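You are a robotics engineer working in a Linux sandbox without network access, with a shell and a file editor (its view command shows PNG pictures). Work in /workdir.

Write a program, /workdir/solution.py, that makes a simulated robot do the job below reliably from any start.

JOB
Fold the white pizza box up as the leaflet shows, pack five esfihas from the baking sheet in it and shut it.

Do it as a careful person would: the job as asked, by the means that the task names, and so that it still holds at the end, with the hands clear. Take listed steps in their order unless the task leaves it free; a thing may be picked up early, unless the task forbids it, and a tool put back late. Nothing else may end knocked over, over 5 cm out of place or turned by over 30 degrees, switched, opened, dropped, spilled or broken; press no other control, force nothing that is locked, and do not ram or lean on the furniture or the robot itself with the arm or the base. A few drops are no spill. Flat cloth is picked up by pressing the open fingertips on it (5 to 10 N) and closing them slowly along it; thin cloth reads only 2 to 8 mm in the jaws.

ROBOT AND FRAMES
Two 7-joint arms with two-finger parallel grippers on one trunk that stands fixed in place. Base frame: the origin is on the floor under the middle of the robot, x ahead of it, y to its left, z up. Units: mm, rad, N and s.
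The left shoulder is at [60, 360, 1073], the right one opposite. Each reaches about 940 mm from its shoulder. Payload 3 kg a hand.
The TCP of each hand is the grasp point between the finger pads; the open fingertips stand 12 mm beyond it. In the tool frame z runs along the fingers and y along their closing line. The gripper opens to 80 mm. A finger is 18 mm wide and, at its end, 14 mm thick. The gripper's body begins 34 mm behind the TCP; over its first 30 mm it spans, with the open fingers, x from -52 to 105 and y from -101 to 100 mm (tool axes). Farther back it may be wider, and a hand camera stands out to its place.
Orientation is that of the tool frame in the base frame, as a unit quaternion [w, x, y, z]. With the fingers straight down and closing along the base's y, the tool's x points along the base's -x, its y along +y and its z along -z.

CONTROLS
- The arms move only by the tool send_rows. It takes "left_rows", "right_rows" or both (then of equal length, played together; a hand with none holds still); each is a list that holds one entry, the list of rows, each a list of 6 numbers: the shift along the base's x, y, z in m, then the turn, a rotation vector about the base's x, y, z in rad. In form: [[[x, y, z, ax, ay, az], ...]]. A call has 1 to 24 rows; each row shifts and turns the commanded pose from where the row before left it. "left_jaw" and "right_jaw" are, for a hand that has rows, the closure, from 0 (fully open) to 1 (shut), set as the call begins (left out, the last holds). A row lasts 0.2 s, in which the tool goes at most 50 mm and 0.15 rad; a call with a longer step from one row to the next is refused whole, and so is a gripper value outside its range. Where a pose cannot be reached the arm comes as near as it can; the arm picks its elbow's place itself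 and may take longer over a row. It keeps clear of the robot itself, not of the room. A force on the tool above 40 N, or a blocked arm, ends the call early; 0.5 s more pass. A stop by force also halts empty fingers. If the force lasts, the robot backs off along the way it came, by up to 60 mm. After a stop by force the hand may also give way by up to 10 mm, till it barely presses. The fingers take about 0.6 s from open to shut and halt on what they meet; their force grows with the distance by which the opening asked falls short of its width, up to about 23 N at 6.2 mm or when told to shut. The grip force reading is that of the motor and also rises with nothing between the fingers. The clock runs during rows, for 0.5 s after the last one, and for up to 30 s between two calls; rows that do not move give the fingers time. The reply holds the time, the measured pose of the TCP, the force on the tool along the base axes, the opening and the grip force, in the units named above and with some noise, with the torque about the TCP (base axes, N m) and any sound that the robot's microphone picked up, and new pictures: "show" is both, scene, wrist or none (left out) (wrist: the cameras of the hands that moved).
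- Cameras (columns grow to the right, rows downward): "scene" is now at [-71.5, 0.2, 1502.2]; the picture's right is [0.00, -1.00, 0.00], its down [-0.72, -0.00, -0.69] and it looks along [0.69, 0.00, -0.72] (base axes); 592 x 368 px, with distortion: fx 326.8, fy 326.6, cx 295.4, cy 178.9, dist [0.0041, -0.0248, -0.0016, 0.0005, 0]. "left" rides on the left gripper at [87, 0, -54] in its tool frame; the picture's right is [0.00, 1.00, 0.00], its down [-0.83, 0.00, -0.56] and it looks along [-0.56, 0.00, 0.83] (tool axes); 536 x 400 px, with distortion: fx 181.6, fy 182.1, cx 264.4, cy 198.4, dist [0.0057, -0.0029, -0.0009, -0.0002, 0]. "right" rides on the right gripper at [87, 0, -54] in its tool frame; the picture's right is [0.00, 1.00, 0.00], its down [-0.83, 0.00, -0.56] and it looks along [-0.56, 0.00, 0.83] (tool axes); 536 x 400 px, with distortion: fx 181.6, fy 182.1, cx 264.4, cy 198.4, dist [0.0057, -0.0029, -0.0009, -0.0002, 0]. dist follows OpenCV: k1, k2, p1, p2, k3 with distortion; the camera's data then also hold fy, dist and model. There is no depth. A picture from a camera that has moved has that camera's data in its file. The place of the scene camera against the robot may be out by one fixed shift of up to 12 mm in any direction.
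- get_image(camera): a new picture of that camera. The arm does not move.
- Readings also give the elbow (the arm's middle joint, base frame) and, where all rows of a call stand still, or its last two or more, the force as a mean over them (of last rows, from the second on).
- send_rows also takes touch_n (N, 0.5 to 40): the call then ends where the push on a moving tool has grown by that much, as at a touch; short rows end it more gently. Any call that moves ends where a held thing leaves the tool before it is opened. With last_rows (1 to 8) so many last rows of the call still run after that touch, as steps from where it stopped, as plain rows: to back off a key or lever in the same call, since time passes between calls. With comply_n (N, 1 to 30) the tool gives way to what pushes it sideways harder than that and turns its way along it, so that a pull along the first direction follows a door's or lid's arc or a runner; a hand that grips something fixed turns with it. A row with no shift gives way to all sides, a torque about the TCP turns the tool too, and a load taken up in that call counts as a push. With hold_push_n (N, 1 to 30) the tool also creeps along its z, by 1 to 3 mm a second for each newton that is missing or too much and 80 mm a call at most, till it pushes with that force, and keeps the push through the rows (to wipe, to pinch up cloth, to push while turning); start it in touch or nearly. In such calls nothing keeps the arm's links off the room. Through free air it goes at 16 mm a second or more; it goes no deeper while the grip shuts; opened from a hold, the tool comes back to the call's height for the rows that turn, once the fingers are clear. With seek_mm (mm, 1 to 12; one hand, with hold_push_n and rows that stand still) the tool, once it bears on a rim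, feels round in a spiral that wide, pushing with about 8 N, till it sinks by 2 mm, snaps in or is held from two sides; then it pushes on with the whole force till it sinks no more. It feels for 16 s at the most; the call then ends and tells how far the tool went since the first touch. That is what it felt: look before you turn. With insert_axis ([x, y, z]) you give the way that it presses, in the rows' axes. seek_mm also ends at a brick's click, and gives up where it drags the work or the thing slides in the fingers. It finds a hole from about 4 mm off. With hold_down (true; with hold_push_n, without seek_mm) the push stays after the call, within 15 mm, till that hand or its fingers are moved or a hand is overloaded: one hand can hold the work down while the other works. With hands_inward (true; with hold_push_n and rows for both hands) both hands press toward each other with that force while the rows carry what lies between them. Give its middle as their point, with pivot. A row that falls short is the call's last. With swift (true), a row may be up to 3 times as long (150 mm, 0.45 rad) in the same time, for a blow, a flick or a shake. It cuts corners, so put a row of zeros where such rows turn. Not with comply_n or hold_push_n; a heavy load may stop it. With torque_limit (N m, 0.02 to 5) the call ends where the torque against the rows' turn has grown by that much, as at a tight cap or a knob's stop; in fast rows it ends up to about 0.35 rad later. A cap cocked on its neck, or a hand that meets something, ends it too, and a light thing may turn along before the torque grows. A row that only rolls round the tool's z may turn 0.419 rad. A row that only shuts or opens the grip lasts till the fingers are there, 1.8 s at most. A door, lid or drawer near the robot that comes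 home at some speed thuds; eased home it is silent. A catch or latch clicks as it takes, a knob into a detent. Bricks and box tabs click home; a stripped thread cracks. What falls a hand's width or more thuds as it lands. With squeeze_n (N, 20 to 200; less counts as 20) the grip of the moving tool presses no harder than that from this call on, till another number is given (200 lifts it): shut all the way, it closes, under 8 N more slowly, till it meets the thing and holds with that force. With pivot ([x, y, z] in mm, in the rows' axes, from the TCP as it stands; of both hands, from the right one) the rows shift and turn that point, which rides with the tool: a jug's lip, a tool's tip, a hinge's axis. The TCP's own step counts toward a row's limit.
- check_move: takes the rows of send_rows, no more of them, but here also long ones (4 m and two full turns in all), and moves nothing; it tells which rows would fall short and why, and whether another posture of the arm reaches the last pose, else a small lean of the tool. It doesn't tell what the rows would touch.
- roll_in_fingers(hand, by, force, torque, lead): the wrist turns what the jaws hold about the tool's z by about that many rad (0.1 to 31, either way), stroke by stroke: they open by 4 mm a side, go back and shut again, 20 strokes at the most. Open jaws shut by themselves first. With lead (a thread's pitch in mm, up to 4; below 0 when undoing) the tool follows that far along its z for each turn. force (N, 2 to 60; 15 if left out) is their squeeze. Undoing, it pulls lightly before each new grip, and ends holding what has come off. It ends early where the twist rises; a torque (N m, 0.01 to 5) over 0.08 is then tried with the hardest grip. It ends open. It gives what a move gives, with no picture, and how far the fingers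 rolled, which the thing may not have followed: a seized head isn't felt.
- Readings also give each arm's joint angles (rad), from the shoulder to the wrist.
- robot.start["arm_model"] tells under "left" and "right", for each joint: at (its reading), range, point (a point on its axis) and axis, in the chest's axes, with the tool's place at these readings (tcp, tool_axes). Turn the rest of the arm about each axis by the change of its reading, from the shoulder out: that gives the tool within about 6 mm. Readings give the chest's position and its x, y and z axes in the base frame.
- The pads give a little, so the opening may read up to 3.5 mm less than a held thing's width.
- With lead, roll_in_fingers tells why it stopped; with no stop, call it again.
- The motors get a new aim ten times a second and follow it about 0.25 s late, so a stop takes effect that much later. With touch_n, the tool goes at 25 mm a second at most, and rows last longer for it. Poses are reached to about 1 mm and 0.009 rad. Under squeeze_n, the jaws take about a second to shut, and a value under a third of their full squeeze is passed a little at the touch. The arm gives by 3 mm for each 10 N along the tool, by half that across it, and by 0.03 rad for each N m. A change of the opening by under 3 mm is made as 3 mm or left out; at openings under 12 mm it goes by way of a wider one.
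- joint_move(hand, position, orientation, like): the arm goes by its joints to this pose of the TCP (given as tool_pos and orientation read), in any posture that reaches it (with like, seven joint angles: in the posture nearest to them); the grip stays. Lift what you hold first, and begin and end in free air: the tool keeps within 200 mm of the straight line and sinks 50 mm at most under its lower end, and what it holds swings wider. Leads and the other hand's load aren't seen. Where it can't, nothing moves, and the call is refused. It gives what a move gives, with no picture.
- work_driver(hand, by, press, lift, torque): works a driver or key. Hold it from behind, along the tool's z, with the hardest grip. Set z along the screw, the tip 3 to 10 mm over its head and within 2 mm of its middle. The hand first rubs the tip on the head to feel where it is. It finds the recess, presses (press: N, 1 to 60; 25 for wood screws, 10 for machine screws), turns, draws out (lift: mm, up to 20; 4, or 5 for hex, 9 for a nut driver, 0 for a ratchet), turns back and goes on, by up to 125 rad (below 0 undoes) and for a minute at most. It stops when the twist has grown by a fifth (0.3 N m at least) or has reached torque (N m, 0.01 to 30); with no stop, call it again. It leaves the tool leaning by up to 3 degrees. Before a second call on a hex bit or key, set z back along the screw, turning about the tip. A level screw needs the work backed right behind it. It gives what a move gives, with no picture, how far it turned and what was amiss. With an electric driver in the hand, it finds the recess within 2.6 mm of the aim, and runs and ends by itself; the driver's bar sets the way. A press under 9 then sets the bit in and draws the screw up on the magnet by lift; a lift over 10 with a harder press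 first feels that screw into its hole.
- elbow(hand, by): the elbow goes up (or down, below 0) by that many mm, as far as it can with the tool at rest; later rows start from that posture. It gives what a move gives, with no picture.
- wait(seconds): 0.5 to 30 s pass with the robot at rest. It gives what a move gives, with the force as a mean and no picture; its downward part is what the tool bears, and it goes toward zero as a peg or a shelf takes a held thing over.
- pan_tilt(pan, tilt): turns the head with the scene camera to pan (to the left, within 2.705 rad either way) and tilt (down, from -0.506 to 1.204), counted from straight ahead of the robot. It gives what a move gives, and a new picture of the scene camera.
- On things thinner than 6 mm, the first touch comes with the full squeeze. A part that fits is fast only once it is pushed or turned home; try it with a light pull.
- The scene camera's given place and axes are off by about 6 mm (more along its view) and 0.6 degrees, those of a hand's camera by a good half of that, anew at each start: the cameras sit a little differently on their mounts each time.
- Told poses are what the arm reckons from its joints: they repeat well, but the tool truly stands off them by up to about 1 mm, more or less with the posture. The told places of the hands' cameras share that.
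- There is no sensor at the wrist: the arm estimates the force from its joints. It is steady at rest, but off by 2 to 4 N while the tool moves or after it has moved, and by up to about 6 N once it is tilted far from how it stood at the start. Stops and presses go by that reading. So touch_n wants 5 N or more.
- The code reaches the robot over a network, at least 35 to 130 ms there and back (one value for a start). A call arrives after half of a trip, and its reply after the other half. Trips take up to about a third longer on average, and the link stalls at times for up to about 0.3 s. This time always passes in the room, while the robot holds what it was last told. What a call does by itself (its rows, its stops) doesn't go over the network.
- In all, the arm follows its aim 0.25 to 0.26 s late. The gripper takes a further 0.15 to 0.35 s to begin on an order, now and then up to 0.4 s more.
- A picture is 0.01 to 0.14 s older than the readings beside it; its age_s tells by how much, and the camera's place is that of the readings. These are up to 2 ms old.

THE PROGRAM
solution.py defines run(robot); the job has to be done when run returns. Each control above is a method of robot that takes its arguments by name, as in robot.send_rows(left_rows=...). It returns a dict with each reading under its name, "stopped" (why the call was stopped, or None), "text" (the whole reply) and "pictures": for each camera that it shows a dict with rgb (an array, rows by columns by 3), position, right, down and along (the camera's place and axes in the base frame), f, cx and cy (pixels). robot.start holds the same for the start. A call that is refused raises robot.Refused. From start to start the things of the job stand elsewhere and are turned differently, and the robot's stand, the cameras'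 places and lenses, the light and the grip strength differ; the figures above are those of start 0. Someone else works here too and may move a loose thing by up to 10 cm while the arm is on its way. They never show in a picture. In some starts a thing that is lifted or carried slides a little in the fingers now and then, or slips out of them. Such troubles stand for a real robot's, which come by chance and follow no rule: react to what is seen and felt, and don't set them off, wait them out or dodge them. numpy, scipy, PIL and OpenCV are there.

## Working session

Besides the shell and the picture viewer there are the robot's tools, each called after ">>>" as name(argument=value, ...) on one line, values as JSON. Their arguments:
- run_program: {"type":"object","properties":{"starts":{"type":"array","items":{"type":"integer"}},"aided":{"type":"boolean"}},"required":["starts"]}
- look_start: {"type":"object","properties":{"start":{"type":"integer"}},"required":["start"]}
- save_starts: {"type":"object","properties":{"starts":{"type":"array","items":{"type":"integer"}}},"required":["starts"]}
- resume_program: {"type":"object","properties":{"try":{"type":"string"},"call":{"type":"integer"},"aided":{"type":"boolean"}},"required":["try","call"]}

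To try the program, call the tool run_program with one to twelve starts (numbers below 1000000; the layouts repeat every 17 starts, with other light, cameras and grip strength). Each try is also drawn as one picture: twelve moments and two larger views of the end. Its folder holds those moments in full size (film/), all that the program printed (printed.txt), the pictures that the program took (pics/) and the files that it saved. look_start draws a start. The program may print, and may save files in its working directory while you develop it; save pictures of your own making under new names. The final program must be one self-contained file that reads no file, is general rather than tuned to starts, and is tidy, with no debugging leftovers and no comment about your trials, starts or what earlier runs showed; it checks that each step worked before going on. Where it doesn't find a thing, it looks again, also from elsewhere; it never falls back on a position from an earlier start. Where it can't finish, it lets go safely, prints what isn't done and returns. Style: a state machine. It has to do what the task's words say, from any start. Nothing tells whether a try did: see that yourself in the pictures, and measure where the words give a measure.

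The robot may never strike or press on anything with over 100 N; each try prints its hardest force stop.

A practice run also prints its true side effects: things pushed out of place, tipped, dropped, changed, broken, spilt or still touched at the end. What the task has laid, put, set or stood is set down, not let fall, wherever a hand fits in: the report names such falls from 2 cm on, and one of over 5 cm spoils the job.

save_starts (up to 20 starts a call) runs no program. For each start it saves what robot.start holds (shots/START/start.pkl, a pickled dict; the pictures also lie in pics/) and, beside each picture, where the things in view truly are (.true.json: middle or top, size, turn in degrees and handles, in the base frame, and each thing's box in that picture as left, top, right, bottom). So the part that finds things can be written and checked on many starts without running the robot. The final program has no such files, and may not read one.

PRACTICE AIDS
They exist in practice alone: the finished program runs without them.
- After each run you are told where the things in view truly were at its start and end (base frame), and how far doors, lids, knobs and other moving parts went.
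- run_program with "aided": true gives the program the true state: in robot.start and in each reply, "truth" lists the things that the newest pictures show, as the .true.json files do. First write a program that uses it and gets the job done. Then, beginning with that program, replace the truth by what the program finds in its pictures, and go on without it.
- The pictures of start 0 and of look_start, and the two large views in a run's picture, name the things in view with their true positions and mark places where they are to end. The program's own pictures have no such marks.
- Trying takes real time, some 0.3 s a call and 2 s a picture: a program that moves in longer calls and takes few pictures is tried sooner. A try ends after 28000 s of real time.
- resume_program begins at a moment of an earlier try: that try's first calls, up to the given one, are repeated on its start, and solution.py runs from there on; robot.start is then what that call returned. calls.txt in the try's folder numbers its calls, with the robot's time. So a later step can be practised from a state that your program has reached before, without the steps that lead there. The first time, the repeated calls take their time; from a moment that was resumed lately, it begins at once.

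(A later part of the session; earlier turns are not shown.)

```bash
cd /workdir; cat src/a_geom.py src/b_model.py; cat src/z_dev.py
```

```text
"""Fold the pizza box as the leaflet shows, pack the esfihas in it and shut it.

Lengths are in mm, angles in degrees, forces in N. The box's frame lies under the middle of its
base, with y towards the lid and x towards the side that is far from the robot.
"""
from collections import Counter, namedtuple
from contextlib import suppress

import cv2
import numpy as np
from scipy.spatial.transform import Rotation

# ---------------------------------------------------------------------------------------------
# Geometry

X, Y, Z = np.eye(3)
LEFT, RIGHT = 'left', 'right'


def vec(*values):
    return np.array(values, float)


def sind(angle):
    return np.sin(np.radians(angle))


def cosd(angle):
    return np.cos(np.radians(angle))


def wrapped(angle):
    return (angle + 180) % 360 - 180


def turn(axis, angle):
    cross = np.array([[0, -axis[2], axis[1]], [axis[2], 0, -axis[0]], [-axis[1], axis[0], 0]])
    return np.eye(3) + sind(angle) * cross + (1 - cosd(angle)) * cross @ cross


def rotation_vector(matrix):
    return Rotation.from_matrix(matrix).as_rotvec()


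def unit(vectors):
    return vectors / (np.linalg.norm(vectors, axis=-1, keepdims=True) + 1e-9)


def hand_down(camera, lean_x=0, lean_y=0):
    """A hand that points down, its camera on that heading, its top leaning to +x and +y."""
    return turn(X, -lean_y) @ turn(Y, lean_x) @ turn(Z, camera - 180) @ np.diag([-1.0, 1, -1])


class Frame:
    """A place and a set of axes in the robot's base frame."""

    def __init__(self, origin, axes):
        self.origin, self.axes = np.array(origin, float), axes

    @classmethod
    def level(cls, x, y, z, yaw):
        return cls((x, y, z), turn(Z, yaw))

    @property
    def yaw(self):
        return np.degrees(np.arctan2(self.axes[1, 0], self.axes[0, 0]))

    def world(self, points):
        return self.origin + np.asarray(points, float) @ self.axes.T

    def local(self, points):
        return (np.asarray(points, float) - self.origin) @ self.axes

    def sub(self, point, axes=np.eye(3)):
        return Frame(self.world(point), self.axes @ axes)

    def turned(self, pivot, axis, angle):
        return self.sub(pivot, turn(axis, angle)).sub(-vec(*pivot))

    def towards(self, other, share):
        swing = Rotation.from_rotvec(share * rotation_vector(other.axes @ self.axes.T))
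        return Frame(self.origin + share * (other.origin - self.origin),
                     swing.as_matrix() @ self.axes)

    def tip(self, point, axes, spot=(0, 0, 12)):
        """The hand's pose that brings `spot` of the tool (the fingertips) to a local point."""
        return Frame(self.world(point) - self.axes @ axes @ vec(*spot), self.axes @ axes)

    def shifted(self, shift):
        return Frame(self.origin + shift, self.axes)


# ---------------------------------------------------------------------------------------------
# The box: panels of card that turn about creases

CARD = 2.7
HALF_X, HALF_Y, WALL = 96.4, 101.6, 41.3
LID_HALF, LID_LENGTH, FLAP_WIDTH = 91.8, 192.1, 32


def mirrored(outline):
    return [(-x, y) for x, y in reversed(outline)]


def symmetric(half):
    return half + mirrored(half)


def both_sides(name, parent, crease, away, outline):
    """The far panel as given and its mirror image on the near side."""
    return {
        name.format('far'): (parent.format('far'), crease, away, outline),
        name.format('near'): (parent.format('near'), (-crease[0], crease[1]),
                              (-away[0], away[1]), mirrored(outline)),
    }


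# name: (parent, a point on the crease, direction away from the crease, outline when flat)
PANELS = {
    'base': (None, None, None, symmetric([(96.4, -101.6), (96.4, 101.6)])),
    **both_sides('{} side', 'base', (96.4, 0), (1, 0),
                 [(96.4, -98.3), (137.5, -98.3), (137.5, 98.3), (96.4, 98.3)]),
    **both_sides('{} front ear', '{} side', (0, -98.3), (0, -1),
                 [(99.7, -98.3), (99.7, -150.5), (125, -150.5), (135.4, -131), (135.4, -98.3)]),
    **both_sides('{} back ear', '{} side', (0, 98.3), (0, 1),
                 [(99.7, 98.3), (135.4, 98.3), (135.4, 128), (125, 147), (99.7, 147)]),
    'front wall': ('base', (0, -101.6), (0, -1), symmetric([(96.4, -142.8), (96.4, -101.6)])),
    'wall top': ('front wall', (0, -142.8), (0, -1), symmetric([(92, -149.4), (92, -142.8)])),
    'inner wall': ('wall top', (0, -149.4), (0, -1), symmetric(
        [(35, -188), (35, -191), (71, -191), (71, -188), (92, -188), (92, -149.4)])),
    'back wall': ('base', (0, 101.6), (0, 1), symmetric([(95.5, 101.6), (95.5, 142.9)])),
    'lid': ('back wall', (0, 142.9), (0, 1), symmetric([(91.8, 142.9), (91.8, 335)])),
    **both_sides('{} wing', 'lid', (91.8, 0), (1, 0),
                 [(91.8, 148), (104, 154), (114.5, 164), (124.5, 184), (124.5, 316), (91.8, 328.5)]),
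    'flap': ('lid', (0, 335), (0, 1), symmetric([(87, 335), (75, 367)])),
}
CREASES = list(PANELS)[1:]


def edge_points(outline, spacing):
    """Points along a counter-clockwise outline, and its direction at each of them."""
    points, tangents = [], []
    corners = np.array([(x, y, 0.0) for x, y in outline])
    for start, end in zip(corners, np.roll(corners, -1, axis=0)):
        count = int(np.linalg.norm(end - start) / spacing + 0.3)
        points += [start + (end - start) * (i + 0.5) / count for i in range(count)]
        tangents += [unit(end - start)] * count
    return np.array(points), np.array(tangents)


# Edge points in the flat blank's frame. The picture is lighter on the left of each tangent, unless
# that is unsure; where the cut through the card faces the camera, it shows a brown line.
Edges = namedtuple('Edges', 'panel points tangents unsure brown trust')


class BoxModel:
    """Tells which edges of the box a camera sees. A state gives its pose and crease angles."""

    def __init__(self):
        self.chart = np.zeros((1200, 600), np.uint8)
        points, tangents, panels = [], [], []
        for number, (_, _, _, outline) in enumerate(PANELS.values()):
            corners = np.rint((np.array(outline) + (150, 210)) * 2).astype(np.int32)
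            cv2.fillPoly(self.chart, [corners], number + 1)
            along, tangent = edge_points(outline, 7)
            points.append(along + Z * CARD / 2)
            tangents.append(tangent)
            panels += [number] * len(along)
        self.all = Edges(np.array(panels), np.vstack(points), np.vstack(tangents), None, None, None)
        self.outward = np.cross(self.all.tangents, Z)
        self.neighbour = self.panel_at(self.all.points + 1.2 * self.outward)

    def panel_at(self, flat_points):
        cells = np.rint(np.clip((flat_points[..., :2] + (150, 210)) * 2, 0, (599, 1199)))
        return self.chart[cells[..., 1].astype(int), cells[..., 0].astype(int)].astype(int) - 1

    @staticmethod
    def frames(state):
        """For each panel, the frame that takes its points from the flat blank to the room."""
        base = Frame.level(state['x'], state['y'], state['z'], state['yaw'])
        frames = {'base': base.sub((0, 0, 0), turn(X, state['pitch']) @ turn(Y, state['roll']))}
        for name in CREASES:
            parent, crease, away, _ = PANELS[name]
            frames[name] = frames[parent].turned((*crease, CARD / 2), (away[1], -away[0], 0),
                                                 state[name])
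        return frames

    @staticmethod
    def placed(frames, edges):
        """The edge points and their tangents in the room."""
        origins = np.array([frame.origin for frame in frames.values()])[edges.panel]
        axes = np.array([frame.axes for frame in frames.values()])[edges.panel]
        return (origins + np.einsum('nij,nj->ni', axes, edges.points),
                np.einsum('nij,nj->ni', axes, edges.tangents))

    def first_hit(self, frames, eye, rays):
        """How far along each ray the nearest panel lies, and its number (-1 for none)."""
        nearest, panel = np.full(len(rays), np.inf), np.full(len(rays), -1)
        for number, frame in enumerate(frames.values()):
            start, way = frame.local(eye), rays @ frame.axes
            reach = (CARD / 2 - start[2]) / (way[:, 2] + 1e-9)
            hit = self.panel_at(start + reach[:, None] * way) == number
            hit &= (reach > 0) & (reach < nearest)
            nearest[hit], panel[hit] = reach[hit], number
        return nearest, panel

    def seen(self, frames, view):
        """The edges that show. Card that faces up is lighter than the table and than steep card."""
        eye, own = view.camera().origin, self.all.panel
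        points, tangents = self.placed(frames, self.all)
        normals = np.array([frame.axes[:, 2] for frame in frames.values()])
        faces = np.sign([frame.local(eye)[2] - CARD / 2 for frame in frames.values()])
        lit = np.append(faces * normals[:, 2] > 0.6, False)
        rays, distance = unit(points - eye), np.linalg.norm(points - eye, axis=1)
        aside = np.maximum(2.8 / distance, 1.5 / view.focal[0]) * faces[own]
        aside = aside[:, None] * unit(np.cross(rays, tangents))
        _, within = self.first_hit(frames, eye, unit(rays - aside))
        behind, beside = self.first_hit(frames, eye, unit(rays + aside))

        cut = self.neighbour < 0
        shown = cut | (beside < 0) | (lit[own] & ~lit[beside])
        shown &= (behind > distance - 3) | (beside == self.neighbour)
        shown &= within == own
        cut_facing = cut * -np.sum(np.cross(tangents, normals[own]) * rays, axis=1)
        brown = (cut_facing > 0.4) & ~lit[own]
        shown[brown] = self.first_hit(frames, eye, rays[brown])[0] > distance[brown] - 1
        shown &= view.shows(points)
        bend = np.arccos(np.clip(np.sum(normals[own] * normals[self.neighbour], axis=1), -0.5, 1))
        inset = (~cut & (beside == self.neighbour) & (faces[own] > 0)) * np.tan(bend / 2)
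        rim = np.where((cut_facing > 0) & ~lit[own], -faces[own], faces[own]) * ~brown
        flat = self.all.points + (rim[:, None] * Z - inset[:, None] * self.outward) * CARD / 2
        lighter = np.where(lit[beside] & ~lit[own], -faces[own], faces[own])
        return Edges(own[shown], flat[shown], (self.all.tangents * lighter[:, None])[shown],
                     (~lit[own] & ~lit[beside] & ~brown)[shown], brown[shown],
                     np.where(lit[own] | brown, 1, 0.5)[shown])


BOX = BoxModel()

# ======== development harness ========
import pickle,time,traceback
np.set_printoptions(precision=1,suppress=True,linewidth=200)
TN={'left side':'near side','right side':'far side','left front ear':'near front ear','right front ear':'far front ear','left back ear':'near back ear','right back ear':'far back ear','left lid wing':'near wing','right lid wing':'far wing','lid flap':'flap'}
SH={'near side':'NS','far side':'FS','near front ear':'NFE','far front ear':'FFE','near back ear':'NBE','far back ear':'FBE','front wall':'FW','wall top':'WT','inner wall':'IW','back wall':'BW','lid':'LID','near wing':'NW','far wing':'FWg','flap':'FL'}
class Spy:
    def __init__(s,robot):
        s.robot=robot; s.Refused=robot.Refused; s.n=0; s.T={}; s.fresh=set(); s.last={}; s.f=open('log.txt','w'); s.E=[]; s.job=None
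        s.start=dict(robot.start); s.truth(s.start)
        if RESUME: s.start.update(s.wait(seconds=0.5))
    def log(s,*a): print(*a,file=s.f); s.f.flush()
    def truth(s,r):
        if not r.get('truth'): return
        s.E=[t for t in r['truth'] if t['name']=='esfiha'] or s.E
        for t in r['truth']:
            k=t['name'].replace('white pizza box','').strip() or 'box'; k=TN.get(k,k); s.T[k]=t; s.fresh.add(k)
    def changes(s):
        o=[]
        for k,t in s.T.items():
            if 'now' in t and abs(t['now']-s.last.get(k,0))>1.5: o.append('%s=%.0f'%(SH.get(k,k),t['now'])); s.last[k]=t['now']
        for k in ('box','baking sheet'):
            if k in s.T:
                t=s.T[k]; v=vec(*t['centre'],t['yaw'],t['tilt'])
                if np.abs(v-s.last.get(k,0)).max()>1.5: o.append(k+' %d %d %d y%d t%d'%tuple(v)); s.last[k]=v
        return ' '.join(o)
    def __getattr__(s,name):
        def call(**k):
            r=getattr(s.robot,name)(**k); s.n+=name!='get_image' or 1; s.truth(r)
            if name=='joint_move': s.log(' ',s.n,'UNWIND',k['hand'],vec(*r[k['hand']+'_joint angles']),r['stopped'] or '')
            if name=='send_rows':
                import sys
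                fr=sys._getframe(); st=[]
                while fr:
                    if fr.f_locals.get('self') is s.job and fr.f_code.co_name not in('run','wrap'): st.append('%s:%d'%(fr.f_code.co_name,fr.f_lineno))
                    fr=fr.f_back
                b=s.job.frame; o=[]
                for h in (LEFT,RIGHT):
                    if h+'_rows' in k:
                        q=r[h+'_orientation']; p=Frame(r[h+'_tool_pos'],Rotation.from_quat([*q[1:],q[0]]).as_matrix())
                        o.append('%s%s F%s g%.1f/%.0f%s'%(h[0].upper(),np.rint(b.local(p.world((0,0,12)))).astype(int),np.rint(vec(*r[h+'_ft_force'])@b.axes).astype(int),r[h+'_finger_gap'],r[h+'_gripper_force'],' J5=%.1f,%.1f'%tuple(r[h+'_joint angles'][4:6]) if abs(r[h+'_joint angles'][4])>1.7 else ''))
                s.log(' ',s.n,st[0] if st else '',*o,'|',s.changes(),*[l for l in r['text'].split('\n') if l.startswith('heard')],(r['stopped'] or '')[:110],r['text'].split('time_s')[0].strip()[:200] if 'short' in r['text'] else '')
            return r
        return call
    def dump(s,tag,views,prior,extra=None):
        pickle.dump(dict(tag=tag,views=[(v.name,{**v.picture,'rgb':cv2.imencode('.png',v.rgb)[1]},v.blockers) for v in views],mounts=dict(views[0].mounts),prior=prior,box=dict(s.job.box),T=dict(s.T),fresh=set(s.fresh),E=s.E,extra=extra),open('look_%03d.pkl'%s.n,'wb'))
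def run(robot):
    spy=Spy(robot); job=spy.job=Job(spy); first='survey'
    if RESUME:
        d=pickle.loads(RESUME); first=d.pop('state'); job.arms.mounts.update(d.pop('mounts')); job.arms.aim={h:Frame(*f) for h,f in d.pop('aim').items()}
        job.__dict__.update({k:Frame(*v[1:]) if isinstance(v,tuple) and v[:1]==('F',) else v for k,v in d.items()})
    look=job.look
    def wrap(*a,**k):
        prior=dict(job.box); spy.fresh=set(); t0=time.process_time()
        res=0
        try: res=look(*a,**k)
        except Setback:
            spy.log('LOOKFAIL'); res=None
            if not CRUTCH: raise
        finally:
            t=spy.T.get('box'); b=job.box; o=''
            if t: o='err %s'%vec(b['x']-t['centre'][0],b['y']-t['centre'][1],b['z']+1.3-t['centre'][2],wrapped(b['yaw']-t['yaw']))+('' if 'box' in spy.fresh else '(stale)')
            spy.log('LOOK',spy.n,o,'agr %.2f n%d %.0fs'%(agreement(b,job.views),len(job.views),time.process_time()-t0),*['%s %.0f/%.0f%s'%(SH[n],b[n],spy.T[n]['now'],'' if n in spy.fresh else '?') for n in CREASES if n in spy.T and (n in a or abs(b[n]-spy.T[n]['now'])>6)],spy.changes())
            spy.dump(a,job.views,prior,{**k,'locked':list(job.locked),'holder':job.holder})
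        if CRUTCH and 'box' in spy.fresh:
            if res is None or np.hypot(b['x']-t['centre'][0],b['y']-t['centre'][1])>6 or abs(wrapped(b['yaw']-t['yaw']))>3:
                spy.log('CRUTCH pose'); b.update(x=t['centre'][0],y=t['centre'][1],yaw=t['yaw']); res=np.hypot(b['x']-prior['x'],b['y']-prior['y'])
        for n in a:
            if CRUTCH and n in spy.fresh and abs(b[n]-spy.T[n]['now'])>10: spy.log('CRUTCH',n); b[n]=spy.T[n]['now']
        return res or 0
    job.look=wrap
    pick=job.pick_esfiha
    def wrap2(m,o):
        r=pick(m,o); t=min(spy.E,key=lambda t:np.linalg.norm(t['centre']-r[0])); spy.log('PICK',r[0],r[1],'rough err',(m-t['centre'])[:2],'err',r[0]-t['centre']+9*Z,'squeeze',job.arms.squeeze(RIGHT)); return r
    job.pick_esfiha=wrap2
    lib=job.look_in_box
    def wrap3():
        r=lib(); spy.log('INBOX',*[job.frame.local(p)[:2] for p in r],'true',*[np.rint(job.frame.local(t['centre'])) for t in spy.E if abs(job.frame.local(t['centre'])[1])<110]); return r
    job.look_in_box=wrap3
    def stated(name,fn):
        def wrap():
            spy.log('STATE',name,'at call',spy.n,'t=%.0f'%job.arms.readings['time_s'],'table %.1f'%job.table,'edge',None if job.edge is None else vec(job.edge.origin[0],job.edge.yaw),'sheet',None if job.sheet is None else vec(*job.sheet.origin[:2],job.sheet.yaw),'clock',time.strftime('%M:%S'))
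            d={k:('F',v.origin,v.axes) if isinstance(v,Frame) else v for k,v in job.__dict__.items() if k not in('arms','views','first_look') and not callable(v)}
            pickle.dump({**d,'state':name,'mounts':dict(job.arms.mounts),'aim':{h:(f.origin,f.axes) for h,f in job.arms.aim.items()}},open('state_%03d.pkl'%spy.n,'wb'))
            if name==STOP: raise KeyboardInterrupt
            try:
                nxt=fn()
                if name=='calibrate': spy.dump('cal',job.views,dict(job.box)); spy.log('MOUNTS',*[vec(*[job.arms.mounts[c,i] for i in range(6)]) for c in('scene',LEFT,RIGHT)])
                return nxt
            except Setback as e:
                spy.log('SETBACK',name,e,'JL',vec(*job.arms.readings['left_joint angles']),'JR',vec(*job.arms.readings['right_joint angles']))
                if sum(job.setbacks.values())>=MAXSET: print('SETBACK',name,spy.n,str(e)[:100]); raise KeyboardInterrupt
                raise
        return wrap
    for name in STATES: setattr(job,name,stated(name,getattr(job,name)))
    try: job.run(first)
    except (Setback,KeyboardInterrupt): pass
    except Exception: print(traceback.format_exc()[-700:])
    spy.log('END',spy.n,spy.changes())
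CRUTCH=True; MAXSET=3
STATES='regroup survey overhang calibrate tidy_towel near_side far_side far_ears near_ears front_wall roll_over lock_tabs back_wall wings flap iron_wings pack shut_lid'.split()
```

```bash
cd /workdir; cat src/c_vision.py; cat ed.py tv.py
```

```text
# ---------------------------------------------------------------------------------------------
# Pictures

BINS = 16


class View:
    """A picture, its camera, and the parts of the robot that stood in its way."""

    def __init__(self, name, picture, mounts, blockers):
        self.name, self.picture, self.mounts, self.blockers = name, picture, mounts, blockers
        self.rgb = np.asarray(picture['rgb'])
        self.size = np.array(self.rgb.shape[1::-1])
        self.told = Frame(picture['position'],
                          np.array([picture['right'], picture['down'], picture['along']]).T)
        self.focal = vec(picture['f'], picture.get('fy', picture['f']))
        self.middle = vec(picture['cx'], picture['cy'])
        self.distortion = vec(*picture.get('dist', [0] * 5))
        grey = cv2.GaussianBlur(self.rgb.astype(np.float32).mean(axis=2), (0, 0), 0.8)
        self.slope = np.dstack([cv2.Scharr(grey, -1, 1, 0), cv2.Scharr(grey, -1, 0, 1)]) / 32
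        self.level = cv2.GaussianBlur(grey, (0, 0), 2.5) + 20
        colour = cv2.GaussianBlur(self.rgb.astype(np.float32), (0, 0), 0.8) + 1
        cast = np.median((colour / colour.mean(axis=2, keepdims=True)).reshape(-1, 3), axis=0)
        self.colour = colour / cast + 9
        self.warmth = (self.colour[..., 0] - self.colour[..., 2]) / self.colour.sum(axis=2)
        surround = cv2.medianBlur(np.clip(self.warmth * 400 + 128.5, 0, 255).astype(np.uint8), 15)
        self.brown = self.warmth - (surround.astype(np.float32) - 128) / 400
        self.maps = {}

    def camera(self):
        """The camera's frame, corrected by what is known of how it sits on its mount."""
        error = [self.mounts[self.name, i] for i in range(6)]
        return self.told.sub(error[:3], turn(X, error[3]) @ turn(Y, error[4]) @ turn(Z, error[5]))

    def project(self, points):
        local = self.camera().local(points)
        depth = np.maximum(local[..., 2], 1e-3)
        x, y = np.clip(local[..., 0] / depth, -2, 2), np.clip(local[..., 1] / depth, -2, 2)
        k1, k2, p1, p2, k3 = self.distortion
        r2 = np.minimum(x * x + y * y, 4)
        radial = 1 + r2 * (k1 + r2 * (k2 + r2 * k3))
        return self.middle + self.focal * np.stack(
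            [x * radial + 2 * p1 * x * y + p2 * (r2 + 2 * x * x),
             y * radial + 2 * p2 * x * y + p1 * (r2 + 2 * y * y)], axis=-1)

    def project_edges(self, points, tangents):
        """Pixels of edge points, and the direction in the picture towards their left."""
        pixels = self.project(points)
        along = unit(self.project(points + tangents) - pixels)
        return pixels, np.stack([along[..., 1], -along[..., 0]], axis=-1)

    def detail(self, points):
        """How much points count: fully where a millimetre fills half a pixel or more."""
        return np.minimum(2 * self.focal[0] / np.linalg.norm(points - self.told.origin, axis=-1), 1)

    def inside(self, pixels):
        return np.all((pixels > 4) & (pixels < self.size - 5), axis=-1)

    def shows(self, points):
        """Which points are in the picture and not hidden by the robot."""
        shown = self.inside(self.project(points))
        eye = self.camera().origin
        rays, distance = unit(points - eye), np.linalg.norm(points - eye, axis=-1)
        for ball, radius in self.blockers:
            ahead = np.clip(rays @ (ball - eye), 0, distance)
            shown &= np.sum((ball - eye) ** 2) - ahead * (2 * rays @ (ball - eye) - ahead) > radius ** 2
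        return shown

    @staticmethod
    def sample(image, pixels):
        flat = pixels.reshape(len(pixels), -1, 2).astype(np.float32)
        values = cv2.remap(image, flat, None, cv2.INTER_LINEAR, borderMode=cv2.BORDER_REPLICATE)
        return values.reshape(pixels.shape[:-1] + image.shape[2:])

    def edge_map(self, spread):
        """Edge strength (0 to 1) by direction, row and column, widened by `spread` pixels."""
        if spread not in self.maps:
            strength = np.clip((np.linalg.norm(self.slope, axis=2) / self.level - 0.02) / 0.05, 0, 1)
            direction = np.degrees(np.arctan2(self.slope[..., 1], self.slope[..., 0]))
            disc = cv2.getStructuringElement(cv2.MORPH_ELLIPSE, (2 * spread + 1,) * 2)
            self.maps[spread] = np.array([
                cv2.dilate(strength * (np.abs(wrapped(direction - 360 * i / BINS)) < 20), disc)
                for i in range(BINS)])
        return self.maps[spread]

    def edge_score(self, points, tangents, tolerance, either_way=False):
        """Edge strength within about `tolerance` mm of each point; zero outside the picture."""
        distance = np.linalg.norm(points.reshape(-1, 3)[::7].mean(axis=0) - self.told.origin)
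        strengths = self.edge_map(int(min(tolerance * self.focal[0] / distance, 8)))
        pixels, inward = self.project_edges(points, tangents)
        way = np.rint(np.arctan2(inward[..., 1], inward[..., 0]) * BINS / (2 * np.pi)).astype(int)
        column, row = np.moveaxis(np.rint(np.clip(pixels, 0, self.size - 1)).astype(int), -1, 0)
        score = strengths[way % BINS, row, column]
        if np.any(either_way):
            opposite = strengths[(way + BINS // 2) % BINS, row, column]
            score = np.maximum(score, opposite * either_way)
        return score * self.inside(pixels)

    def food(self):
        """Two masks: where the picture has the colours of an esfiha, and where those of its crust."""
        red, green, blue = np.moveaxis(self.colour, 2, 0)
        warm = self.warmth > 0.14
        return np.dstack([warm, warm & (green - blue > 0.3 * (red - blue))]).astype(np.float32)

    def zoom(self, points):
        """How many pixels a millimetre fills at the points, but one at least."""
        return max(self.focal[0] / np.median(np.linalg.norm(points - self.told.origin, axis=1)), 1)

    def nearest_edges(self, pixels, inward, reach, edges):
        """For each pixel, the offset along `inward` to the likeliest edge, and its strength."""
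        offsets = np.arange(-1.5 * reach - 1, 1.5 * reach + 1.1, 0.5)
        along = inward[:, ::-1] * (1, -1)
        grid = (pixels[:, None, None] + offsets[None, :, None, None] * inward[:, None, None]
                + vec(-1.2, 0, 1.2)[None, None, :, None] * along[:, None, None])
        slope = self.sample(self.slope, grid).mean(axis=2)
        rise = np.einsum('noi,ni->no', slope, inward)
        rise[edges.unsure] = np.abs(rise[edges.unsure])
        aslant = np.abs(np.einsum('noi,ni->no', slope, along))
        contrast = (rise - aslant) / self.sample(self.level, grid[:, :, 1])
        brown = self.sample(self.brown, grid).mean(axis=2)[edges.brown]
        rise[edges.brown], contrast[edges.brown] = brown, 1.3 * brown
        strength = np.clip((contrast - 0.012) / 0.06, 0, 1)[:, 1:-1]
        before, at, after = rise[:, :-2], rise[:, 1:-1], rise[:, 2:]
        strength *= (at >= before) & (at > after)
        best = np.argmax(strength * np.exp(-0.5 * (offsets[1:-1] / reach) ** 2), axis=1)
        pick = np.arange(len(best)), best
        between = 0.25 * (after - before)[pick] / np.maximum((2 * at - before - after)[pick], 1e-6)
        return offsets[1:-1][best] + np.clip(between, -0.25, 0.25), strength[pick]


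def place_outline(outlines, places, tolerance, keep):
    """The `keep` places (x, y, z, yaw) where outlines lie best on the edges in their views."""
    scores = np.zeros(len(places))
    for yaw in np.unique(places[:, 3]):
        chosen, axes = places[:, 3] == yaw, turn(Z, yaw)
        for view, points, tangents, either_way in outlines:
            scores[chosen] += view.edge_score(places[chosen, None, :3] + points @ axes.T,
                                              tangents @ axes.T, tolerance, either_way).sum(axis=1)
    best = []
    for _ in range(keep):
        best.append(places[np.argmax(scores)])
        near = np.linalg.norm(places[:, :2] - best[-1][:2], axis=1) < 2.5 * tolerance
        scores[near & (np.abs(wrapped(places[:, 3] - best[-1][3])) < 9)] = -1
    return best


def grid_of(*ranges):
    return np.stack(np.meshgrid(*ranges), axis=-1).reshape(-1, len(ranges))


def around(middle, reach, step):
    return middle + step * np.arange(-int(reach / step), int(reach / step) + 1)


def sightings(state, views):
    """The views that show edges of the box, each with those edges, their points and tangents."""
    frames = BOX.frames(state)
    seen = [(view, BOX.seen(frames, view)) for view in views]
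    return [(view, edges, *BOX.placed(frames, edges)) for view, edges in seen if len(edges.panel) > 5]


def fit_box(state, views, doubts, reach=4.0):
    """Draws the model onto the edges in the views.

    `doubts` names what may change, with how far off it may be: entries of the state, or of the
    cameras' mounts, which are corrected in place.
    """
    state, mounts = dict(state), views[0].mounts
    homes = [state if name in state else mounts for name in doubts]
    sigma = vec(*doubts.values())
    prior = vec(*[home[name] for home, name in zip(homes, doubts)])

    def misses(values):
        for home, name, value in zip(homes, doubts, values):
            home[name] = value
        frames = BOX.frames(state)
        return np.concatenate([
            np.sum((view.project(BOX.placed(frames, edges)[0]) - target) * across, axis=1)
            for view, edges, target, across, _ in matches])

    values = prior.copy()
    for width in np.geomspace(reach, 1.2, 5):
        matches = []
        for view, edges, points, tangents in sightings(state, views):
            pixels, inward = view.project_edges(points, tangents)
            zoom = view.zoom(points)
            offset, strength = view.nearest_edges(pixels, inward, width * zoom, edges)
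            matches.append((view, edges, pixels + offset[:, None] * inward, inward / zoom,
                            strength * view.detail(points) * edges.trust))
        if not matches:
            break
        strength = np.concatenate([match[-1] for match in matches])
        miss = misses(values)
        slopes = np.array([misses(values + 0.01 * step) - miss for step in np.eye(len(values))]).T
        slopes /= 0.01
        change = np.zeros(len(values))
        for scale in np.geomspace(width, 0.4 * width, 6):
            weight = strength / (1 + ((miss + slopes @ change) / scale) ** 2) ** 2
            change = -np.linalg.solve(slopes.T * weight @ slopes + np.diag(sigma ** -2),
                                      slopes.T * weight @ miss + (values - prior) / sigma ** 2)
        values = values + change
        misses(values)
    return state


def support(state, views):
    """For each panel: how many of its edge points are in sight, and how many lie on an edge."""
    shown, found = np.zeros((2, len(PANELS)))
    for view, edges, points, tangents in sightings(state, views):
        zoom, weight = view.zoom(points), view.detail(points) * edges.trust
        offset, strength = view.nearest_edges(*view.project_edges(points, tangents), zoom, edges)
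        on_edge = np.minimum(2 * strength, 1) * (np.abs(offset) < 1.3 * zoom)
        np.add.at(shown, edges.panel, weight)
        np.add.at(found, edges.panel, weight * on_edge)
    return shown, found


def merit(state, views):
    shown, found = support(state, views)
    return found.sum() - 0.35 * shown.sum()


def agreement(state, views):
    shown, found = support(state, views)
    return found.sum() / max(shown.sum(), 60)


PLACE = {'x': 20, 'y': 20, 'yaw': 8}


def search_box(state, views, reach, swing, doubts):
    """Finds the box within `reach` mm and `swing` degrees of where the state has it."""
    base = Frame.level(state['x'], state['y'], state['z'], state['yaw'])
    outlines = [(view, base.local(points[::3]), tangents[::3] @ base.axes,
                 (edges.unsure | edges.brown)[::3])
                for view, edges, points, tangents in sightings(state, views)]
    step = np.clip(reach / 8, 4, 12)
    places = grid_of(around(state['x'], reach, step), around(state['y'], reach, step),
                     [state['z']], around(state['yaw'], swing, step / 3))
    fits = [fit_box({**state, 'x': x, 'y': y, 'yaw': yaw}, views, doubts)
            for x, y, _, yaw in place_outline(outlines, places, 0.7 * step, 4)]
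    return max(fits, key=lambda fit: merit(fit, views))


def scan_crease(state, views, name, angles):
    """The state with that crease at the angle which suits the views best."""
    return max(({**state, name: angle} for angle in (state[name], *angles)),
               key=lambda trial: merit(trial, views))


# ---------------------------------------------------------------------------------------------
# The table, the baking sheet and the esfihas

ESFIHA_RADIUS, ESFIHA_HEIGHT = 25.5, 18
SHEET_HALF, SHEET_RIM, SHEET_FLOOR = (90, 130), 10, 4


def in_the_open(view, box, points):
    """Which points neither the robot nor the box hides."""
    eye = view.camera().origin
    nearest, _ = BOX.first_hit(BOX.frames(box), eye, unit(points - eye))
    return view.shows(points) & (nearest > np.linalg.norm(points - eye, axis=1))


def find_table_edge(views, box, height):
    """The table's front edge, as a frame whose x points across it, over the table."""
    along = np.arange(-350, 400, 10.0)

    def score(x, yaw, tolerance):
        points = Frame.level(x, box['y'], height, yaw).world(along[:, None] * Y)
        total = 0
        for view, clear in zip(views, sights):
            on_edge = view.edge_score(points, turn(Z, yaw) @ Y, tolerance, either_way=True)
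            total += np.log(0.1 + on_edge[clear].sum() / max(clear.sum(), 15))
        return total

    line = np.c_[np.full_like(along, box['x'] - 150), box['y'] + along, np.full_like(along, height)]
    sights = [view.shows(line) for view in views]
    x, yaw = max(grid_of(np.arange(box['x'] - 400, box['x'], 4), around(0, 9, 1.5)),
                 key=lambda place: score(*place, 4))
    points = Frame.level(x, box['y'], height, yaw).world(along[:, None] * Y)
    sights = [in_the_open(view, box, points) for view in views]
    places = grid_of(around(x, 8, 1), around(yaw, 1.5, 0.5))
    scores = vec(*[score(*place, 0) for place in places])
    x, yaw = np.average(places, axis=0, weights=np.exp(4 * (scores - scores.max())))
    return Frame.level(x, box['y'], height, yaw)


def find_esfihas(views, box, height, xs, ys):
    """The middles of the esfihas that lie at about that height over the grid, clearest first."""
    cell = xs[1] - xs[0]
    points = grid_of(xs, ys, [height + 0.7 * ESFIHA_HEIGHT])
    colours, weights = np.zeros((len(ys), len(xs), 2)), np.zeros((len(ys), len(xs), 1))
    for view in views:
        steep = np.abs(unit(points - view.told.origin)[:, 2])
        weight = (in_the_open(view, box, points) * view.detail(points) ** 2 * steep ** 3)
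        weight = weight.reshape(weights.shape)
        colours += weight * view.sample(view.food(), view.project(points).reshape(colours.shape))
        weights += weight
    warm, crust = np.moveaxis(colours / (weights + 1e-3), 2, 0)
    offsets = around(0, 42, cell)
    radius = np.hypot(*np.meshgrid(offsets, offsets)) / ESFIHA_RADIUS

    def share(mask, inner, outer):
        ring = ((radius >= inner) & (radius < outer)).astype(float)
        return cv2.filter2D(mask, -1, ring / ring.sum(), borderType=cv2.BORDER_CONSTANT)

    score = (share(warm, 0, 1) - share(warm, 1.2, 1.6)) * (share(crust, 0.7, 1.05) > 0.3)
    score, found = score.ravel(), []
    while score.max() > 0.42:
        middle = points[np.argmax(score)]
        found.append(vec(middle[0], middle[1], height))
        score[np.linalg.norm(points - middle, axis=1) < 1.7 * ESFIHA_RADIUS] = 0
    return found


def centre_esfiha(view, middle):
    """Moves the middle till the outline of an esfiha there covers the colours in the picture."""
    warm = view.food()[..., 0]
    angles = np.arange(0, 360, 15)
    circle = np.c_[cosd(angles), sind(angles), 0 * angles]

    def outline(middle, radius):
        rims = np.vstack([middle + radius * circle + z * Z for z in (3, ESFIHA_HEIGHT - 3)])
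        hull = cv2.convexHull(np.rint(view.project(rims) * 16).astype(np.int32))
        return cv2.fillConvexPoly(np.zeros_like(warm), hull, 1, shift=4)

    def centroid(mask):
        moments = cv2.moments(mask)
        return vec(moments['m10'], moments['m01']) / max(moments['m00'], 1)

    for _ in range(5):
        miss = (centroid(warm * outline(middle, ESFIHA_RADIUS + 4))
                - centroid(outline(middle, ESFIHA_RADIUS)))
        slopes = view.project(middle + 9 * Z + np.array([X, Y])) - view.project(middle + 9 * Z)
        middle = middle + vec(*np.clip(np.linalg.solve(slopes.T, miss), -6, 6), 0)
    return middle


def rectangle(half_x, half_y):
    return symmetric([(half_x, -half_y), (half_x, half_y)])


def find_sheet(views, height, near):
    """The frame of the baking sheet, which lies within reach of the point `near`."""
    points, tangents = edge_points(rectangle(*SHEET_HALF), 14)
    outlines = [(view, points, tangents, True) for view in views]
    places = grid_of(around(near[0], 90, 6), around(near[1], 90, 6), [height + SHEET_RIM - 2],
                     np.arange(0, 180, 3.0))
    rough = place_outline(outlines, places, 5, 4)
    places = np.vstack([grid_of(around(x, 8, 1.5), around(y, 8, 1.5), [z], around(yaw, 3, 0.75))
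                        for x, y, z, yaw in rough])
    x, y, _, yaw = place_outline(outlines, places, 1, 1)[0]
    return Frame.level(x, y, height, yaw)


def find_checks(view, sheet):
    """Where the red checks of the crumpled towel are."""
    points = grid_of(np.arange(560, 1100, 4.0), np.arange(40, 660, 4.0), [sheet.origin[2] + 30])
    red, green, blue = view.sample(view.colour, view.project(points)[:, None])[:, 0].T
    points = points[(red > 1.7 * green) & (green - blue < 0.15 * (red - blue)) & view.shows(points)
                    & (beyond(points, sheet, SHEET_HALF) > 30)]
    if len(points):
        points = points[np.linalg.norm(points - np.median(points, axis=0), axis=1) < 170]
    return points


def beyond(points, frame, half):
    """How far points lie outside (below zero: inside) a rectangle about the frame, seen from above."""
    excess = np.abs(frame.local(points)[..., :2]) - half
    return np.linalg.norm(np.maximum(excess, 0), axis=-1) + np.minimum(excess.max(axis=-1), 0)

def edit(path,*pairs):
    s=open('/workdir/src/'+path).read()
    for a,b in zip(pairs[::2],pairs[1::2]):
        assert s.count(a)==1,(s.count(a),a[:80])
        s=s.replace(a,b)
    open('/workdir/src/'+path,'w').write(s)
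def method(path,name,new):
    "replace a method (or top-level def) by name"
    import re
    s=open('/workdir/src/'+path).read()
    m=re.search(r'^( *)def %s\(.*?(?=^\1(?:def |@|# -----)|^(?:def|class) |^# ------|\Z)'%name,s,re.S|re.M); assert m,name
    tail='\n\n\n' if m.group(0).endswith('\n\n\n') else '\n\n'
    open('/workdir/src/'+path,'w').write(s[:m.start()]+(new.strip('\n')+tail if new else '')+s[m.end():])
# offline helpers
import pickle,json,time,sys
exec(''.join(open(f'/workdir/src/{n}.py').read() for n in('a_geom','b_model','c_vision')))
np.set_printoptions(precision=1,suppress=True,linewidth=200)
def hand_frame(r,h):
    q=r[h+'_orientation']; return Frame(r[h+'_tool_pos'],Rotation.from_quat([*q[1:],q[0]]).as_matrix())
def blockers(r,cam):
    balls=[]
    for h in (LEFT,RIGHT):
        f=hand_frame(r,h); g=r[h+'_finger_gap']/2; wrist=f.world((0,0,-215)); el=vec(*r[h+'_elbow'])
        rods=[(f.world((0,s*(g+7),3)),f.world((0,s*(g+14),-34)),15) for s in(1,-1)]+[(f.world((0,-80,-66)),f.world((0,80,-66)),46)]
        if cam!=h: rods+=[(f.world((0,0,-100)),wrist,60),(f.world((40,0,-70)),f.world((90,0,-60)),28),(wrist,el,85),(el,vec(60,360 if h==LEFT else -360,1073),85)]
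        for a,b,rad in rods: balls+=[(p,rad) for p in np.linspace(a,b,int(np.linalg.norm(b-a)/rad*1.5)+2)]
    return balls
def flat(x,y,yaw,z=740.): return dict(x=x,y=y,z=z,yaw=yaw,pitch=0.,roll=0.,**{n:0. for n in CREASES})
def overlay(v,state,k=2):
    im=cv2.resize(v.rgb[...,::-1],None,fx=k,fy=k,interpolation=cv2.INTER_CUBIC).copy()
    for _,e,P,Tn in sightings(state,[v]):
        z=v.zoom(P); px,n=v.project_edges(P,Tn); o,s=v.nearest_edges(px,n,z,e)
        for p,oo,ss,u in zip(px,o,s,e.unsure|e.brown): cv2.circle(im,tuple(np.rint((p+.5)*k-.5).astype(int).tolist()),1,((255,200,0) if u else (0,200,0)) if ss>.25 and abs(oo)<1.3*z else (0,0,255),-1)
    return im
def tile(ims,cols):
    h=max(i.shape[0] for i in ims); w=max(i.shape[1] for i in ims); out=np.zeros((h*-(-len(ims)//cols),w*cols,3),np.uint8)
    for k,i in enumerate(ims): out[k//cols*h:k//cols*h+i.shape[0],k%cols*w:k%cols*w+i.shape[1]]=i
    return out
def start(n):
    s=pickle.load(open(f'/workdir/shots/{n}/start.pkl','rb')); m=Counter()
    T=[t for c in('scene','left','right') for t in json.load(open(f'/workdir/shots/{n}/pics/000_{c}.true.json'))['things']]
    return s,[View(c,s['pictures'][c],m,blockers(s,c)) for c in('scene','left','right')],T
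import glob
def look(path):
    d=pickle.load(open(path,'rb')); m=Counter(d['mounts'])
    d['V']=[View(n,{**p,'rgb':cv2.imdecode(p['rgb'],1)},m,b) for n,p,b in d['views']]; return d

def truth_state(d):
    b=dict(d['box']); t=d['T']['box']; b.update(x=t['centre'][0],y=t['centre'][1],yaw=t['yaw'])
    b.update({n:d['T'][n]['now'] for n in CREASES if n in d['T']}); return b
```

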